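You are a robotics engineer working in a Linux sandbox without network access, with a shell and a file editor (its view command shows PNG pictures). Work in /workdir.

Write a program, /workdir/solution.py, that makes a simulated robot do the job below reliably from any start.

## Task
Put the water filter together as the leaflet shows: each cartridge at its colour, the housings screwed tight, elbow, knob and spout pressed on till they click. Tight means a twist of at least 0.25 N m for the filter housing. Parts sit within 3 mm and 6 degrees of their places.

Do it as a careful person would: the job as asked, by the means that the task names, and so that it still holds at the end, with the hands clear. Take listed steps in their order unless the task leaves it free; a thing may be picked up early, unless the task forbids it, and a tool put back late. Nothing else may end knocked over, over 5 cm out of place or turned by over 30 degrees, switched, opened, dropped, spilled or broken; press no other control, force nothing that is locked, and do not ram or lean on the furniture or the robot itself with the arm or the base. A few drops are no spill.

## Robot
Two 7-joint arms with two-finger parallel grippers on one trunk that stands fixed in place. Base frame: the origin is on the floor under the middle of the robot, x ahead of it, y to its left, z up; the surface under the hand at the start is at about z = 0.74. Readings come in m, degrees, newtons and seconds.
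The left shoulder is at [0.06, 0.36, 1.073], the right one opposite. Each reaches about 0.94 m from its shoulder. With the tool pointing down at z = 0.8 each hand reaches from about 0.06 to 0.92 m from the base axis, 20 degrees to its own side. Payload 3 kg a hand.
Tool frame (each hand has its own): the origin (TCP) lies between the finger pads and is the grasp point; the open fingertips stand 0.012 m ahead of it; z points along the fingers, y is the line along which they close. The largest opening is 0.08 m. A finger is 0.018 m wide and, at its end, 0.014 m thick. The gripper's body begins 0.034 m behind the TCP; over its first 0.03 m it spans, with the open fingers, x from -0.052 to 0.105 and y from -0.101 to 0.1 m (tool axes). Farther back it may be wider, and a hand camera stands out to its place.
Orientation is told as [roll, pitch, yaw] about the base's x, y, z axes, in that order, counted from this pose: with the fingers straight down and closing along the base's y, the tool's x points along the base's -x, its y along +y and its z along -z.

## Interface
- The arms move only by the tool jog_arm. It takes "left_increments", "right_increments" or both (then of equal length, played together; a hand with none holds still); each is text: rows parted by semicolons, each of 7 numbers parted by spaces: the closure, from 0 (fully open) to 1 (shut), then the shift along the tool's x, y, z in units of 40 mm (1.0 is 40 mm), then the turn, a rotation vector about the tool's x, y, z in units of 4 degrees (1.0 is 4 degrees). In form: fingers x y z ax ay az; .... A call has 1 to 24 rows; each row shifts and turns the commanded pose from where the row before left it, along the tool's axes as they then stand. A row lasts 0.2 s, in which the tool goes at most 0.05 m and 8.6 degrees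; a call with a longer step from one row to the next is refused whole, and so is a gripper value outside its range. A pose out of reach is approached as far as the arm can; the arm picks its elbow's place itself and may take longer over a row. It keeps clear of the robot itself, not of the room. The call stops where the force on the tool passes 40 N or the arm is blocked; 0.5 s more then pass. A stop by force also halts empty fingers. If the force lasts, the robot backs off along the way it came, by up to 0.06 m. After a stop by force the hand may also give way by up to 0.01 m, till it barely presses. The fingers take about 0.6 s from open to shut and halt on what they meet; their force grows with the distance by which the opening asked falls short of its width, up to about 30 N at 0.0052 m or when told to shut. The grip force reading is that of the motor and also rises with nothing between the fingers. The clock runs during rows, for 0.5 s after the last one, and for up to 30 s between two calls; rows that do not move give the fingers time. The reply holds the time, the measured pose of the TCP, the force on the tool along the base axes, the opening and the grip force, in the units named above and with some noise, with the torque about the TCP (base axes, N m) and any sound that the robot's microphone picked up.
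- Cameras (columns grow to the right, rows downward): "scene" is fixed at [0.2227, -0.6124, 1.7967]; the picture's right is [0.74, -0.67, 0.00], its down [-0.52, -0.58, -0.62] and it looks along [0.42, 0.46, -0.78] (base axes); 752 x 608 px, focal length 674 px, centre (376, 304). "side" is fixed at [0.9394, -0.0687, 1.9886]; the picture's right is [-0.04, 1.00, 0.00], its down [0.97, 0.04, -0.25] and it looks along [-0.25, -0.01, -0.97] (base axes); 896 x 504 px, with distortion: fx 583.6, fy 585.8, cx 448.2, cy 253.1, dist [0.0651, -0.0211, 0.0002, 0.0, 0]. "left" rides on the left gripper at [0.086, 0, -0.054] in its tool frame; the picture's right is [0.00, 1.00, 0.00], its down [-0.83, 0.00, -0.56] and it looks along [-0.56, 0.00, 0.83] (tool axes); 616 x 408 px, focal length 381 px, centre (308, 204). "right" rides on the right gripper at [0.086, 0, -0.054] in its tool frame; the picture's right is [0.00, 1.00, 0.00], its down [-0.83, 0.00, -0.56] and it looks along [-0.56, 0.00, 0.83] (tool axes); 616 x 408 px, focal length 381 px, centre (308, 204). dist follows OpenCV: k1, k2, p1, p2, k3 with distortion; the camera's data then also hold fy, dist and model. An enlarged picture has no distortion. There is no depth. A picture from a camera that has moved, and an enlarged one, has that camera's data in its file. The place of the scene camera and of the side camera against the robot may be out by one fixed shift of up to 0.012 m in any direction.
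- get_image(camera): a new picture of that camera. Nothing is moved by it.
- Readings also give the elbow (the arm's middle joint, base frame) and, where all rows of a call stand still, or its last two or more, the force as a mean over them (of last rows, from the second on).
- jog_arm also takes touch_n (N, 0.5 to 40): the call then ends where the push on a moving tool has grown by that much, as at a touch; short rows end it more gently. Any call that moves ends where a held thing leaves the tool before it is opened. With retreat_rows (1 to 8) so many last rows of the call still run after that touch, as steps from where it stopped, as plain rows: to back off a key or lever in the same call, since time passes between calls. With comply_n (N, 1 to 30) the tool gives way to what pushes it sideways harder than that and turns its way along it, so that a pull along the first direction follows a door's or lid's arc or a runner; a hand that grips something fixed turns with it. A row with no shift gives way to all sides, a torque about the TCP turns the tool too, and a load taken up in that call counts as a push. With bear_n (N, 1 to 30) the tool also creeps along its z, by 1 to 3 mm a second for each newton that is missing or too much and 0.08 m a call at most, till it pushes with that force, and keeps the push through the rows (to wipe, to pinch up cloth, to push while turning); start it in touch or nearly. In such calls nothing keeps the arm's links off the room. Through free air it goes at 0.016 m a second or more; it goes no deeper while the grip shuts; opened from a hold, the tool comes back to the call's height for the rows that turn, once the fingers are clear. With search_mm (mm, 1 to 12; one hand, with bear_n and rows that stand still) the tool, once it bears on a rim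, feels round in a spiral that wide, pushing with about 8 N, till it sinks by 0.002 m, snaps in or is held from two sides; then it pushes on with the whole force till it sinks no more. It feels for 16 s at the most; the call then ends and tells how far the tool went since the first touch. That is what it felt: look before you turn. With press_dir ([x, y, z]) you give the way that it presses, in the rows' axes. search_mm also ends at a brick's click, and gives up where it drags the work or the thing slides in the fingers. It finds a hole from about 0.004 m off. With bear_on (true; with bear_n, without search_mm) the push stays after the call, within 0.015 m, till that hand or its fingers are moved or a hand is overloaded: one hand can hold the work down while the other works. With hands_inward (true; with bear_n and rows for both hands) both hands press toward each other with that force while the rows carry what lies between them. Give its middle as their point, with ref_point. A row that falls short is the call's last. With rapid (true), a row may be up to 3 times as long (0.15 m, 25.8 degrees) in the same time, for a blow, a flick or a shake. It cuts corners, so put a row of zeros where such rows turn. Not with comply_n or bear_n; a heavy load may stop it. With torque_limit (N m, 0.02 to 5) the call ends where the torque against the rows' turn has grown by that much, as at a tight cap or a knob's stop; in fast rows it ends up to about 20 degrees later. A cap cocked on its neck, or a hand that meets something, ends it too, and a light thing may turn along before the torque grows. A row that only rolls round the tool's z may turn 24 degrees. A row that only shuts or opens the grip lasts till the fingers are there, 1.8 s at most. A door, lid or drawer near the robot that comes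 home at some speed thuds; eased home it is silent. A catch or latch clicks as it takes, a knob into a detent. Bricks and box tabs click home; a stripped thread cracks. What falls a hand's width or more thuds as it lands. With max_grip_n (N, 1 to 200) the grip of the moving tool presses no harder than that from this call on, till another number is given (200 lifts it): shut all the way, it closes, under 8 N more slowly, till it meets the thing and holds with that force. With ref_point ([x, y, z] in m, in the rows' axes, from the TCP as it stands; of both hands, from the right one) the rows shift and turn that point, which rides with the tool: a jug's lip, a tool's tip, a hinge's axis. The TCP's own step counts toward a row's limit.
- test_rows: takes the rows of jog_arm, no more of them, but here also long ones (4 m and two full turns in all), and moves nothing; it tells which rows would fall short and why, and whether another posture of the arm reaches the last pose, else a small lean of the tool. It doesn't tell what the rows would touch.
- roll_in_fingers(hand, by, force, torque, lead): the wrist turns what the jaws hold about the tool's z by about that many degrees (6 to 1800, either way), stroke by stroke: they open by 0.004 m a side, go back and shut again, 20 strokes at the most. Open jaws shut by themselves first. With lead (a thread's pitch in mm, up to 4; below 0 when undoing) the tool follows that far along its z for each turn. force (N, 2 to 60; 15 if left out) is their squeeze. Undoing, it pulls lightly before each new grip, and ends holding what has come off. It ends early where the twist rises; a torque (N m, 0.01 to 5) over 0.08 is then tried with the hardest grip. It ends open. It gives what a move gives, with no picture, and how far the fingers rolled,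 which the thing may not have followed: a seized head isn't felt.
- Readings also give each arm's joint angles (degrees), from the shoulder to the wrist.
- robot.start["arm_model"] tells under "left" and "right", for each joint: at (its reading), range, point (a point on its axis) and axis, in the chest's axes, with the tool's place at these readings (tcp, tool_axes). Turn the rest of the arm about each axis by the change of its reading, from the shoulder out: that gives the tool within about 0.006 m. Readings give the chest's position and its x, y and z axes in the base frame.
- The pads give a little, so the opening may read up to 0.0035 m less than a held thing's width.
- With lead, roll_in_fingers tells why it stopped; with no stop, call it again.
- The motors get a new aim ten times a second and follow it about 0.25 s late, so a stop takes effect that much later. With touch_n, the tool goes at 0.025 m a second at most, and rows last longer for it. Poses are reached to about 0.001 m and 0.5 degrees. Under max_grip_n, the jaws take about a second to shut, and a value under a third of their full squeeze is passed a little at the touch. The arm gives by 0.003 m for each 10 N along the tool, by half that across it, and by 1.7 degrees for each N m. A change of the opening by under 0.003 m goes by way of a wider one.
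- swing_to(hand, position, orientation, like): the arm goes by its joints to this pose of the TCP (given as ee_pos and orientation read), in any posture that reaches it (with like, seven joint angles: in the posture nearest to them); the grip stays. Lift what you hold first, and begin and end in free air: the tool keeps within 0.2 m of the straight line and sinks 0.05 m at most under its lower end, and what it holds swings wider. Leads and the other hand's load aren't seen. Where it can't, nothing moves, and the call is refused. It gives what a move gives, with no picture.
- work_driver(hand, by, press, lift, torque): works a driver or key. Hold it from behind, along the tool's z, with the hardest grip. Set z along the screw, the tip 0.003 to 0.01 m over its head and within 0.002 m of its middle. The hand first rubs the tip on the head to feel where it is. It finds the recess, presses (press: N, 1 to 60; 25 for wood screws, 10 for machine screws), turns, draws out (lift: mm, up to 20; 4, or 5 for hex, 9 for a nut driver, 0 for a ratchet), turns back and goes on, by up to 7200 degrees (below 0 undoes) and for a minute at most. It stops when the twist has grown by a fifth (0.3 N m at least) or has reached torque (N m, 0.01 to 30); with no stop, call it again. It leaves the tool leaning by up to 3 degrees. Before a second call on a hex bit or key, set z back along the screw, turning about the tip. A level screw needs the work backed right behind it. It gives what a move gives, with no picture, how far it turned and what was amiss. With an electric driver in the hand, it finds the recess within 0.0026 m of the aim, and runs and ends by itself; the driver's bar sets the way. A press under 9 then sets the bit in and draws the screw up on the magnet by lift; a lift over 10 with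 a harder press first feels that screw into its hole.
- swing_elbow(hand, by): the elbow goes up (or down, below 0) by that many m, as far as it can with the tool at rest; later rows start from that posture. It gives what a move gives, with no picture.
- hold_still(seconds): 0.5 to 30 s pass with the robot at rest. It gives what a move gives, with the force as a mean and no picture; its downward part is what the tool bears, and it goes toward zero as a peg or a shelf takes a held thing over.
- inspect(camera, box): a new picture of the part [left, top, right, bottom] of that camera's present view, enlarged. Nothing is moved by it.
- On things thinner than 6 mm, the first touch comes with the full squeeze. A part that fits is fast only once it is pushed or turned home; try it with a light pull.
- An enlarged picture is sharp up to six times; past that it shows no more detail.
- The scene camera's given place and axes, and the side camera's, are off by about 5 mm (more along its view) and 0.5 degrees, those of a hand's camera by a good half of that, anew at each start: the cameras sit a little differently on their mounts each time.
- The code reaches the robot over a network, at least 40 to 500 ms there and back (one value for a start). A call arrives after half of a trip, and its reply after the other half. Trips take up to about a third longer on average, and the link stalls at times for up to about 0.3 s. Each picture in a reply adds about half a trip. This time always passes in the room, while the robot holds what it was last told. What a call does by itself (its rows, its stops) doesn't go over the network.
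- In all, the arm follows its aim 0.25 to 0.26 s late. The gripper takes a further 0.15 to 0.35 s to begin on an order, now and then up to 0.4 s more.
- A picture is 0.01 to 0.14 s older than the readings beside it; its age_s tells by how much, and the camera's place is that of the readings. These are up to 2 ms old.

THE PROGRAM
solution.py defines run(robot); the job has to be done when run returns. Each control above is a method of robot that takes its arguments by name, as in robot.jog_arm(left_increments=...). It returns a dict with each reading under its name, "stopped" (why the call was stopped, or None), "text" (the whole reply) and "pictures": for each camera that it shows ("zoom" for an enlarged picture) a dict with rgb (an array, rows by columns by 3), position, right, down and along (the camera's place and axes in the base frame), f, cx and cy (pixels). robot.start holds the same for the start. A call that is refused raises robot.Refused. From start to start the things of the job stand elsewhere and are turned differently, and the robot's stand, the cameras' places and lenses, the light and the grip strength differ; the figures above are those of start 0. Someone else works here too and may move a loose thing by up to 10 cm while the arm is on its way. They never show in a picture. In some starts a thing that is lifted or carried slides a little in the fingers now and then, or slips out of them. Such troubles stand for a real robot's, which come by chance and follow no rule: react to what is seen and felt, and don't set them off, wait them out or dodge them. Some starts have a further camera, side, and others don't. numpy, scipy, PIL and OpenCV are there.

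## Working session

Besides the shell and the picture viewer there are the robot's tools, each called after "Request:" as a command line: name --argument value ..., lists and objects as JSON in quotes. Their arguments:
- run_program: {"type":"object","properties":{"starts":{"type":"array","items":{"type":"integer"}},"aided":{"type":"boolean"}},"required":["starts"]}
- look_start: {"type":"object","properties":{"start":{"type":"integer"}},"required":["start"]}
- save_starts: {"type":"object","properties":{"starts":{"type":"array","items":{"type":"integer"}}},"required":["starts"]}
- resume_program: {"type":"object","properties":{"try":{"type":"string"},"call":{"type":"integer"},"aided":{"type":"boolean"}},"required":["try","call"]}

Start 0 reads:
time: 0.0
left_ee_pos: [0.6405, 0.2728, 1.0599]
left_orientation: [0.0, 0.0, 0.0]
left_wrist_force: [-0.1, 0.0, -0.5]
left_moment: [0.0, 0.02, -0.01]
left_grip_width: 0.0802
left_grip_force: 0.2
left_joint angles: [5.6, 7.3, 3.0, 111.0, -0.4, 61.8, 8.8]
left_elbow: [0.1807, 0.3422, 1.3765]
right_ee_pos: [0.4465, -0.7386, 0.9937]
right_orientation: [0.0, 0.0, 0.0]
right_wrist_force: [-0.9, 0.2, -0.8]
right_moment: [0.0, 0.03, -0.01]
right_grip_width: 0.08
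right_grip_force: 0.1
right_joint angles: [-44.6, 4.1, 0.1, 125.6, 0.0, 50.3, -44.4]
right_elbow: [0.137, -0.4309, 1.3814]
chest position: [0.0002, -0.0, 1.0729]
chest axes: [[1.0, 0.0, 0.0], [0.0, 1.0, 0.0], [0.0, 0.0, 1.0]]
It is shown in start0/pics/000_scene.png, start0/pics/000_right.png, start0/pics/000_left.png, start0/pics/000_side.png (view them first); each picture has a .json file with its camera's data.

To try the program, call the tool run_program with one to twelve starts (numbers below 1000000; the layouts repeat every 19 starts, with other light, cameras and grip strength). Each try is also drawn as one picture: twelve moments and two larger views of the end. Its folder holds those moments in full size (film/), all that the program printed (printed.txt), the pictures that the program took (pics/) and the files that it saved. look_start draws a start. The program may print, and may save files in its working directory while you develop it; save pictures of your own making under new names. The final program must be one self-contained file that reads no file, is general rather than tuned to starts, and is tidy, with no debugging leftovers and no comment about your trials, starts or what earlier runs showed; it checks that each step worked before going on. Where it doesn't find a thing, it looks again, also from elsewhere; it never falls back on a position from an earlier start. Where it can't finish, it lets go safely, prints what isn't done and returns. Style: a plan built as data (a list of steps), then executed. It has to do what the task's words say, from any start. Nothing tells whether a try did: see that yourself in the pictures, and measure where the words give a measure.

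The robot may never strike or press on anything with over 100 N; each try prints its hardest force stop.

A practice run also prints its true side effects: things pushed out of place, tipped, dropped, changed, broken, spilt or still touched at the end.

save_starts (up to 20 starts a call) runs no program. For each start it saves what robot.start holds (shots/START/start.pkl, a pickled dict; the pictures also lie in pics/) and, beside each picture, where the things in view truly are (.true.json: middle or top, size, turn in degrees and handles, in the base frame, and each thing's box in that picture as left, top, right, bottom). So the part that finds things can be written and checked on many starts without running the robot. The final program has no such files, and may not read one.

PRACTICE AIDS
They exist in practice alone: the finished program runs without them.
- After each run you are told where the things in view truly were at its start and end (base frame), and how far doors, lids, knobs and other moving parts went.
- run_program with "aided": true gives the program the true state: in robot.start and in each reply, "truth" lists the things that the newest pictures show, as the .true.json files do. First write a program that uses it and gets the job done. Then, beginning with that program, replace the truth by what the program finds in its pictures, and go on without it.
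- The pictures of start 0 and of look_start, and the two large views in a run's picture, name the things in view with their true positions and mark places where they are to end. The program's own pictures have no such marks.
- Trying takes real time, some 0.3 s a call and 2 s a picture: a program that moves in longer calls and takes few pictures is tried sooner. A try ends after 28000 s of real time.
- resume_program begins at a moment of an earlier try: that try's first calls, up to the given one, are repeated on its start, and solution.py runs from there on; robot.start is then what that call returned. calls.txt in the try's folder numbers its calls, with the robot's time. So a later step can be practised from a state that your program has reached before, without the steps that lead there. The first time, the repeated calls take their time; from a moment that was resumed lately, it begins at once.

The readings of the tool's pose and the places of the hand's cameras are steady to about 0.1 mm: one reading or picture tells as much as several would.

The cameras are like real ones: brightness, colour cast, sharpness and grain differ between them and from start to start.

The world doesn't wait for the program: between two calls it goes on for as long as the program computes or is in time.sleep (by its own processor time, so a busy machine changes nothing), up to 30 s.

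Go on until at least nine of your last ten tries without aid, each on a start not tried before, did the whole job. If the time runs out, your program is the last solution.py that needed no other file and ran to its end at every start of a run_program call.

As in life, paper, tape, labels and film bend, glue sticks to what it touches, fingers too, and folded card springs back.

```bash
cd /workdir; ls -laR . | head -50; for f in start0/pics/*.json; do echo $f; cat $f; echo; done; nproc; free -g; python3 -c "import sys,cv2,scipy,numpy;print(sys.version,cv2.__version__,scipy.__version__,numpy.__version__)"
```

```text
.:
total 16
drwxr-xr-x  4 agent agent 4096 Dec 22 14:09 .
drwxr-xr-x 22 root  root  4096 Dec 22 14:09 ..
drwxr-xr-x  2 agent agent 4096 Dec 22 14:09 pics
drwxr-xr-x  3 agent agent 4096 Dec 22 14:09 start0

./pics:
total 8
drwxr-xr-x 2 agent agent 4096 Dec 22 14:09 .
drwxr-xr-x 4 agent agent 4096 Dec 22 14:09 ..

./start0:
total 12
drwxr-xr-x 3 agent agent 4096 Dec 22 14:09 .
drwxr-xr-x 4 agent agent 4096 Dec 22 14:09 ..
drwxr-xr-x 2 agent agent 4096 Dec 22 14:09 pics

./start0/pics:
total 1768
drwxr-xr-x 2 agent agent   4096 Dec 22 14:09 .
drwxr-xr-x 3 agent agent   4096 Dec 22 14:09 ..
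-rw-r--r-- 1 agent agent    194 Jan  1  1970 000_left.json
-rw-r--r-- 1 agent agent 309854 Jan  1  1970 000_left.png
-rw-r--r-- 1 agent agent    195 Jan  1  1970 000_right.json
-rw-r--r-- 1 agent agent 310750 Jan  1  1970 000_right.png
-rw-r--r-- 1 agent agent    199 Jan  1  1970 000_scene.json
-rw-r--r-- 1 agent agent 598238 Jan  1  1970 000_scene.png
-rw-r--r-- 1 agent agent    273 Jan  1  1970 000_side.json
-rw-r--r-- 1 agent agent 559663 Jan  1  1970 000_side.png
start0/pics/000_left.json
{"position": [0.5546, 0.2725, 1.1138], "right": [0.0003, 1.0, -0.0005], "down": [0.8272, -0.0, 0.5619], "along": [0.5619, -0.0005, -0.8272], "f": 380.7, "cx": 308.0, "cy": 204.0, "age_s": 0.017}
start0/pics/000_right.json
{"position": [0.3599, -0.7394, 1.0493], "right": [-0.0, 1.0, -0.0006], "down": [0.8272, 0.0004, 0.5619], "along": [0.5619, -0.0005, -0.8272], "f": 380.7, "cx": 308.0, "cy": 204.0, "age_s": 0.018}
start0/pics/000_scene.json
{"position": [0.2227, -0.6124, 1.7967], "right": [0.7435, -0.6687, 0.0], "down": [-0.5223, -0.5808, -0.6244], "along": [0.4175, 0.4643, -0.7811], "f": 674.4, "cx": 376.0, "cy": 304.0, "age_s": 0.063}
start0/pics/000_side.json
{"position": [0.9394, -0.0687, 1.9886], "right": [-0.0414, 0.9991, 0.0], "down": [0.9675, 0.0401, -0.2498], "along": [-0.2495, -0.0103, -0.9683], "f": 583.6, "cx": 448.2, "cy": 253.1, "fy": 585.8, "dist": [0.0651, -0.0211, 0.0002, 0.0, 0], "model": "radial", "age_s": 0.11}
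2
               total        used        free      shared  buff/cache   available
Mem:               3           0           3           0           0           3
Swap:              0           0           0
3.13.15 (main, Aug  5 2026, 12:25:43) [GCC 15.3.0] 4.12.0 1.16.1 2.3.5
```

View /workdir/start0/pics/000_scene.png

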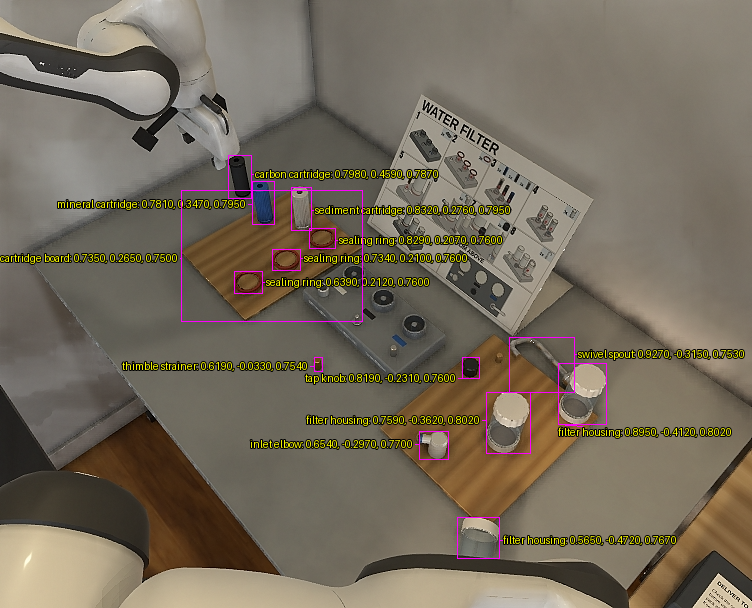

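View /workdir/start0/pics/000_side.png

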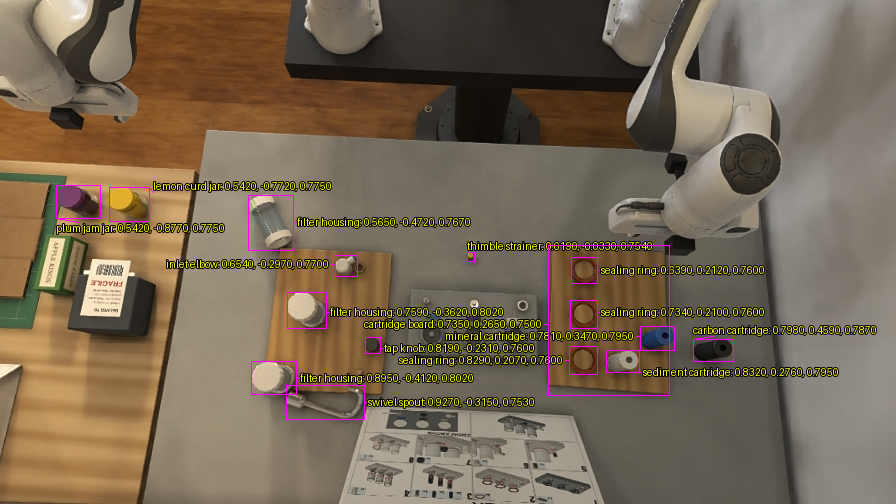

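View /workdir/start0/pics/000_left.png

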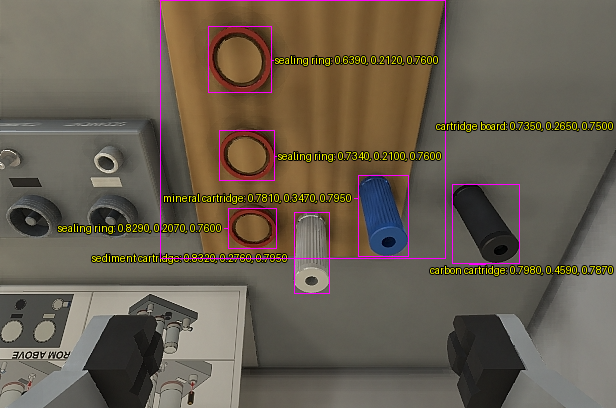

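View /workdir/start0/pics/000_right.png

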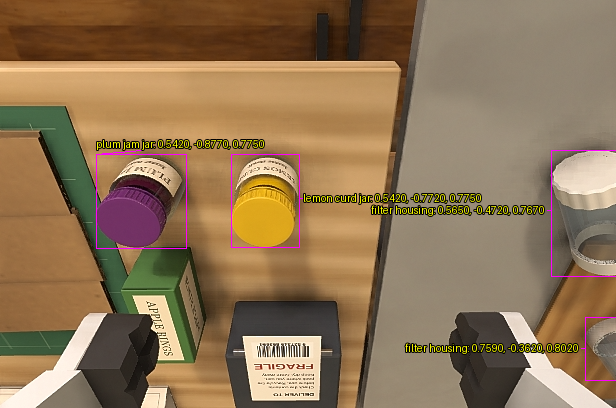

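Request:
save_starts --starts '[0,1,2,3,4,5,6,7,8,9,10,11,12,13,14,15,16,17,18]'

```text
shots/0: start.pkl, pics/000_scene.true.json, pics/000_right.true.json, pics/000_left.true.json, pics/000_side.true.json
shots/1: start.pkl, pics/000_scene.true.json, pics/000_right.true.json, pics/000_left.true.json, pics/000_side.true.json
shots/2: start.pkl, pics/000_scene.true.json, pics/000_right.true.json, pics/000_left.true.json, pics/000_side.true.json
shots/3: start.pkl, pics/000_scene.true.json, pics/000_right.true.json, pics/000_left.true.json, pics/000_side.true.json
shots/4: start.pkl, pics/000_scene.true.json, pics/000_right.true.json, pics/000_left.true.json, pics/000_side.true.json
shots/5: start.pkl, pics/000_scene.true.json, pics/000_right.true.json, pics/000_left.true.json, pics/000_side.true.json
shots/6: start.pkl, pics/000_scene.true.json, pics/000_right.true.json, pics/000_left.true.json, pics/000_side.true.json
shots/7: start.pkl, pics/000_scene.true.json, pics/000_right.true.json, pics/000_left.true.json, pics/000_side.true.json
shots/8: start.pkl, pics/000_scene.true.json, pics/000_right.true.json, pics/000_left.true.json, pics/000_side.true.json
shots/9: start.pkl, pics/000_scene.true.json, pics/000_right.true.json, pics/000_left.true.json, pics/000_side.true.json
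shots/10: start.pkl, pics/000_scene.true.json, pics/000_right.true.json, pics/000_left.true.json, pics/000_side.true.json
shots/11: start.pkl, pics/000_scene.true.json, pics/000_right.true.json, pics/000_left.true.json, pics/000_side.true.json
shots/12: start.pkl, pics/000_scene.true.json, pics/000_right.true.json, pics/000_left.true.json, pics/000_side.true.json
shots/13: start.pkl, pics/000_scene.true.json, pics/000_right.true.json, pics/000_left.true.json, pics/000_side.true.json
shots/14: start.pkl, pics/000_scene.true.json, pics/000_right.true.json, pics/000_left.true.json, pics/000_side.true.json
shots/15: start.pkl, pics/000_scene.true.json, pics/000_right.true.json, pics/000_left.true.json, pics/000_side.true.json
shots/16: start.pkl, pics/000_scene.true.json, pics/000_right.true.json, pics/000_left.true.json, pics/000_side.true.json
shots/17: start.pkl, pics/000_scene.true.json, pics/000_right.true.json, pics/000_left.true.json, pics/000_side.true.json
shots/18: start.pkl, pics/000_scene.true.json, pics/000_right.true.json, pics/000_left.true.json, pics/000_side.true.json
```

```bash
cd /workdir; ls -R shots | head -40; ls pics | head; cat shots/0/*.true.json | head -100
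```

```text
shots:
0
1
10
11
12
13
14
15
16
17
18
2
3
4
5
6
7
8
9

shots/0:
pics
start.pkl

shots/0/pics:
000_left.json
000_left.png
000_left.true.json
000_right.json
000_right.png
000_right.true.json
000_scene.json
000_scene.png
000_scene.true.json
000_side.json
000_side.png
000_side.true.json

shots/1:cat: 'shots/0/*.true.json': No such file or directory
```

```bash
cd /workdir; cat shots/0/pics/000_scene.true.json; echo; cat shots/0/pics/000_side.true.json; echo; python3 -c "
import pickle
d=pickle.load(open('shots/0/start.pkl','rb'))
for k,v in d.items():
    if k=='pictures':
        for c,p in v.items(): print(c,{a:(b if a!='rgb' else b.shape) for a,b in p.items()})
    else: print(k,v)
"
```

```text
{"time_s": 0.0, "things": [{"name": "sealing ring", "centre": [0.639, 0.212, 0.76], "size": [0.056, 0.056, 0.005], "yaw": 88.0, "tilt": 0, "foot_top_z": [0.758, 0.763], "box": [234, 271, 262, 293]}, {"name": "sediment cartridge", "centre": [0.832, 0.276, 0.795], "size": [0.036, 0.036, 0.095], "yaw": -17.0, "tilt": 0, "foot_top_z": [0.748, 0.843], "box": [291, 187, 311, 230]}, {"name": "sealing ring", "centre": [0.734, 0.21, 0.76], "size": [0.056, 0.056, 0.005], "yaw": 88.0, "tilt": 0, "foot_top_z": [0.758, 0.763], "box": [272, 249, 300, 270]}, {"name": "carbon cartridge", "centre": [0.798, 0.459, 0.787], "size": [0.036, 0.036, 0.095], "yaw": -128.0, "tilt": 0, "foot_top_z": [0.74, 0.835], "box": [228, 155, 251, 198]}, {"name": "sealing ring", "centre": [0.829, 0.207, 0.76], "size": [0.056, 0.056, 0.005], "yaw": 88.0, "tilt": 0, "foot_top_z": [0.758, 0.763], "box": [309, 228, 335, 248]}, {"name": "mineral cartridge", "centre": [0.781, 0.347, 0.795], "size": [0.036, 0.036, 0.095], "yaw": -107.0, "tilt": 0, "foot_top_z": [0.748, 0.843], "box": [252, 181, 274, 224]}, {"name":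 "thimble strainer", "centre": [0.619, -0.033, 0.754], "size": [0.013, 0.013, 0.028], "yaw": 169.0, "tilt": 0, "foot_top_z": [0.74, 0.768], "box": [314, 357, 322, 371]}, {"name": "filter housing", "centre": [0.565, -0.472, 0.767], "size": [0.056, 0.056, 0.108], "yaw": 121.0, "tilt": 90, "foot_top_z": [0.727, 0.807], "box": [457, 517, 499, 558]}, {"name": "filter housing", "centre": [0.759, -0.362, 0.802], "size": [0.056, 0.056, 0.108], "yaw": 155.0, "tilt": 0, "foot_top_z": [0.748, 0.856], "box": [486, 392, 530, 453]}, {"name": "filter housing", "centre": [0.895, -0.412, 0.802], "size": [0.056, 0.056, 0.108], "yaw": -31.0, "tilt": 0, "foot_top_z": [0.748, 0.856], "box": [558, 363, 606, 424]}, {"name": "inlet elbow", "centre": [0.654, -0.297, 0.77], "size": [0.046, 0.03, 0.043], "yaw": -51.0, "tilt": 0, "foot_top_z": [0.748, 0.791], "box": [419, 431, 448, 459]}, {"name": "tap knob", "centre": [0.819, -0.231, 0.76], "size": [0.03, 0.03, 0.024], "yaw": -153.0, "tilt": 0, "foot_top_z": [0.748, 0.772], "box": [462, 357, 479, 378]}, {"name": "swivel spout", "centre": [0.927, -0.315, 0.753], "size": [0.074, 0.026, 0.147], "yaw": 164.0, "tilt": 95, "foot_top_z": [0.727, 0.779], "box": [509, 337, 574, 392]}, {"name": "lemon curd jar", "centre": [0.542, -0.772, 0.775], "size": [0.054, 0.054, 0.07], "yaw": -90.0, "tilt": 0, "foot_top_z": [0.74, 0.81]}, {"name": "plum jam jar", "centre": [0.542, -0.877, 0.775], "size": [0.054, 0.054, 0.07], "yaw": -90.0, "tilt": 0, "foot_top_z": [0.74, 0.81]}, {"name": "cartridge board", "centre": [0.735, 0.265, 0.75], "size": [0.245, 0.3, 0.021], "yaw": -92.0, "tilt": 0, "foot_top_z": [0.74, 0.761], "box": [181, 190, 362, 321]}]}
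{"time_s": 0.0, "things": [{"name": "sealing ring", "centre": [0.639, 0.212, 0.76], "size": [0.056, 0.056, 0.005], "yaw": 88.0, "tilt": 0, "foot_top_z": [0.758, 0.763], "box": [571, 257, 597, 283]}, {"name": "sediment cartridge", "centre": [0.832, 0.276, 0.795], "size": [0.036, 0.036, 0.095], "yaw": -17.0, "tilt": 0, "foot_top_z": [0.748, 0.843], "box": [606, 350, 639, 372]}, {"name": "sealing ring", "centre": [0.734, 0.21, 0.76], "size": [0.056, 0.056, 0.005], "yaw": 88.0, "tilt": 0, "foot_top_z": [0.758, 0.763], "box": [570, 300, 597, 328]}, {"name": "carbon cartridge", "centre": [0.798, 0.459, 0.787], "size": [0.036, 0.036, 0.095], "yaw": -128.0, "tilt": 0, "foot_top_z": [0.74, 0.835], "box": [693, 339, 733, 361]}, {"name": "sealing ring", "centre": [0.829, 0.207, 0.76], "size": [0.056, 0.056, 0.005], "yaw": 88.0, "tilt": 0, "foot_top_z": [0.758, 0.763], "box": [569, 346, 597, 374]}, {"name": "mineral cartridge", "centre": [0.781, 0.347, 0.795], "size": [0.036, 0.036, 0.095], "yaw": -107.0, "tilt": 0, "foot_top_z": [0.748, 0.843], "box": [640, 326, 674, 350]}, {"name": "thimble strainer", "centre": [0.619, -0.033, 0.754], "size": [0.013, 0.013, 0.028], "yaw": 169.0, "tilt": 0, "foot_top_z": [0.74, 0.768], "box": [467, 252, 474, 261]}, {"name": "filter housing", "centre": [0.565, -0.472, 0.767], "size": [0.056, 0.056, 0.108], "yaw": 121.0, "tilt": 90, "foot_top_z": [0.727, 0.807], "box": [248, 195, 293, 250]}, {"name": "filter housing", "centre": [0.759, -0.362, 0.802], "size": [0.056, 0.056, 0.108], "yaw": 155.0, "tilt": 0, "foot_top_z": [0.748, 0.856], "box": [287, 292, 326, 328]}, {"name": "filter housing", "centre": [0.895, -0.412, 0.802], "size": [0.056, 0.056, 0.108], "yaw": -31.0, "tilt": 0, "foot_top_z": [0.748, 0.856], "box": [251, 361, 296, 394]}, {"name": "inlet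 elbow", "centre": [0.654, -0.297, 0.77], "size": [0.046, 0.03, 0.043], "yaw": -51.0, "tilt": 0, "foot_top_z": [0.748, 0.791], "box": [335, 255, 357, 276]}, {"name": "tap knob", "centre": [0.819, -0.231, 0.76], "size": [0.03, 0.03, 0.024], "yaw": -153.0, "tilt": 0, "foot_top_z": [0.748, 0.772], "box": [365, 337, 380, 353]}, {"name": "swivel spout", "centre": [0.927, -0.315, 0.753], "size": [0.074, 0.026, 0.147], "yaw": 164.0, "tilt": 95, "foot_top_z": [0.727, 0.779], "box": [286, 385, 364, 419]}, {"name": "lemon curd jar", "centre": [0.542, -0.772, 0.775], "size": [0.054, 0.054, 0.07], "yaw": -90.0, "tilt": 0, "foot_top_z": [0.74, 0.81], "box": [109, 187, 149, 221]}, {"name": "plum jam jar", "centre": [0.542, -0.877, 0.775], "size": [0.054, 0.054, 0.07], "yaw": -90.0, "tilt": 0, "foot_top_z": [0.74, 0.81], "box": [56, 185, 100, 218]}, {"name": "cartridge board", "centre": [0.735, 0.265, 0.75], "size": [0.245, 0.3, 0.021], "yaw": -92.0, "tilt": 0, "foot_top_z": [0.74, 0.761], "box": [548, 245, 669, 395]}]}
stopped None
text time: 0.0
left_ee_pos: [0.6405, 0.2728, 1.0599]
left_orientation: [0.0, 0.0, 0.0]
left_wrist_force: [-0.1, 0.0, -0.5]
left_moment: [0.0, 0.02, -0.01]
left_grip_width: 0.0802
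left_grip_force: 0.2
left_joint angles: [5.6, 7.3, 3.0, 111.0, -0.4, 61.8, 8.8]
left_elbow: [0.1807, 0.3422, 1.3765]
right_ee_pos: [0.4465, -0.7386, 0.9937]
right_orientation: [0.0, 0.0, 0.0]
right_wrist_force: [-0.9, 0.2, -0.8]
right_moment: [0.0, 0.03, -0.01]
right_grip_width: 0.08
right_grip_force: 0.1
right_joint angles: [-44.6, 4.1, 0.1, 125.6, 0.0, 50.3, -44.4]
right_elbow: [0.137, -0.4309, 1.3814]
chest position: [0.0002, -0.0, 1.0729]
chest axes: [[1.0, 0.0, 0.0], [0.0, 1.0, 0.0], [0.0, 0.0, 1.0]]
time 0.0
left_ee_pos [0.6405, 0.2728, 1.0599]
left_orientation [0.0, 0.0, 0.0]
left_wrist_force [-0.1, 0.0, -0.5]
left_moment [0.0, 0.02, -0.01]
left_grip_width 0.0802
left_grip_force 0.2
left_joint angles [5.6, 7.3, 3.0, 111.0, -0.4, 61.8, 8.8]
left_elbow [0.1807, 0.3422, 1.3765]
right_ee_pos [0.4465, -0.7386, 0.9937]
right_orientation [0.0, 0.0, 0.0]
right_wrist_force [-0.9, 0.2, -0.8]
right_moment [0.0, 0.03, -0.01]
right_grip_width 0.08
right_grip_force 0.1
right_joint angles [-44.6, 4.1, 0.1, 125.6, 0.0, 50.3, -44.4]
right_elbow [0.137, -0.4309, 1.3814]
chest position [0.0002, -0.0, 1.0729]
chest axes [[1.0, 0.0, 0.0], [0.0, 1.0, 0.0], [0.0, 0.0, 1.0]]
scene {'position': array([ 0.2227, -0.6124,  1.7967]), 'right': array([ 0.7435, -0.6687,  0.    ]), 'down': array([-0.5223, -0.5808, -0.6244]), 'along': array([ 0.4175,  0.4643, -0.7811]), 'f': 674.4, 'cx': 376.0, 'cy': 304.0, 'age_s': 0.063, 'rgb': (608, 752, 3)}
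right {'position': array([ 0.3599, -0.7394,  1.0493]), 'right': array([-0.e+00,  1.e+00, -6.e-04]), 'down': array([8.272e-01, 4.000e-04, 5.619e-01]), 'along': array([ 5.619e-01, -5.000e-04, -8.272e-01]), 'f': 380.7, 'cx': 308.0, 'cy': 204.0, 'age_s': 0.018, 'rgb': (408, 616, 3)}
left {'position': array([0.5546, 0.2725, 1.1138]), 'right': array([ 3.e-04,  1.e+00, -5.e-04]), 'down': array([ 0.8272, -0.    ,  0.5619]), 'along': array([ 5.619e-01, -5.000e-04, -8.272e-01]), 'f': 380.7, 'cx': 308.0, 'cy': 204.0, 'age_s': 0.017, 'rgb': (408, 616, 3)}
side {'position': array([ 0.9394, -0.0687,  1.9886]), 'right': array([-0.0414,  0.9991,  0.    ]), 'down': array([ 0.9675,  0.0401, -0.2498]), 'along': array([-0.2495, -0.0103, -0.9683]), 'f': 583.6, 'cx': 448.2, 'cy': 253.1, 'fy': 585.8, 'dist': array([ 0.0651, -0.0211,  0.0002,  0.    ,  0.    ]), 'model': 'radial', 'age_s': 0.11, 'rgb': (504, 896, 3)}
arm_model {'left': {'at': [5.63, 7.29, 3.03, 110.96, -0.44, 61.76, 8.84], 'range': [[-164.0, 164.0], [-99.0, 99.0], [-164.0, 164.0], [6.0, 174.0], [-164.0, 164.0], [-33.0, 179.0], [-209.0, 119.0]], 'point': [[0.06, 0.36, 0.0], [0.06, 0.36, 0.0], [0.0999, 0.3561, 0.3134], [0.1808, 0.3437, 0.303], [0.5537, 0.2863, 0.194], [0.5537, 0.2863, 0.194], [0.6407, 0.2728, 0.0869]], 'axis': [[0.0, 0.0, -1.0], [0.098, 0.9952, 0.0], [-0.1263, 0.0124, -0.9919], [0.1502, 0.9886, -0.0067], [-0.8705, 0.1354, 0.4732], [0.1537, 0.9881, 0.0], [0.0001, 0.0, 1.0]], 'slides': [False, False, False, False, False, False, False], 'tcp': [0.6407, 0.2728, -0.0131], 'tool_axes': [[-1.0, 0.0001, 0.0001], [0.0001, 1.0, 0.0], [-0.0001, 0.0, -1.0]]}, 'right': {'at': [-44.56, 4.09, 0.13, 125.56, -0.01, 50.35, -44.43], 'range': [[-164.0, 164.0], [-99.0, 99.0], [-164.0, 164.0], [6.0, 174.0], [-164.0, 164.0], [-33.0, 179.0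], [-209.0, 119.0]], 'point': [[0.06, -0.36, 0.0], [0.06, -0.36, 0.0], [0.0761, -0.3758, 0.3152], [0.1348, -0.4334, 0.3093], [0.3836, -0.6772, 0.1278], [0.3836, -0.6772, 0.1278], [0.4464, -0.7388, 0.0208]], 'axis': [[0.0, 0.0, 1.0], [0.7016, 0.7126, 0.0], [0.0508, -0.05, 0.9975], [0.7, 0.7141, 0.0002], [0.5499, -0.5389, -0.6381], [0.6999, 0.7142, 0.0], [0.0, 0.0, -1.0]], 'slides': [False, False, False, False, False, False, False], 'tcp': [0.4464, -0.7388, -0.0792], 'tool_axes': [[-1.0, -0.0001, 0.0], [-0.0001, 1.0, 0.0], [0.0, 0.0, -1.0]]}}
```

```bash
cd /workdir; mkdir -p view; python3 -c "
from PIL import Image
for k in range(0,19,6):
    W=Image.new('RGB',(752*3,608*2))
    for i in range(6):
        if k+i<19: W.paste(Image.open(f'shots/{k+i}/pics/000_scene.png'),(752*(i%3),608*(i//3)))
    W.save(f'view/scenes{k}.png')
"
```

```text
(no output)
```

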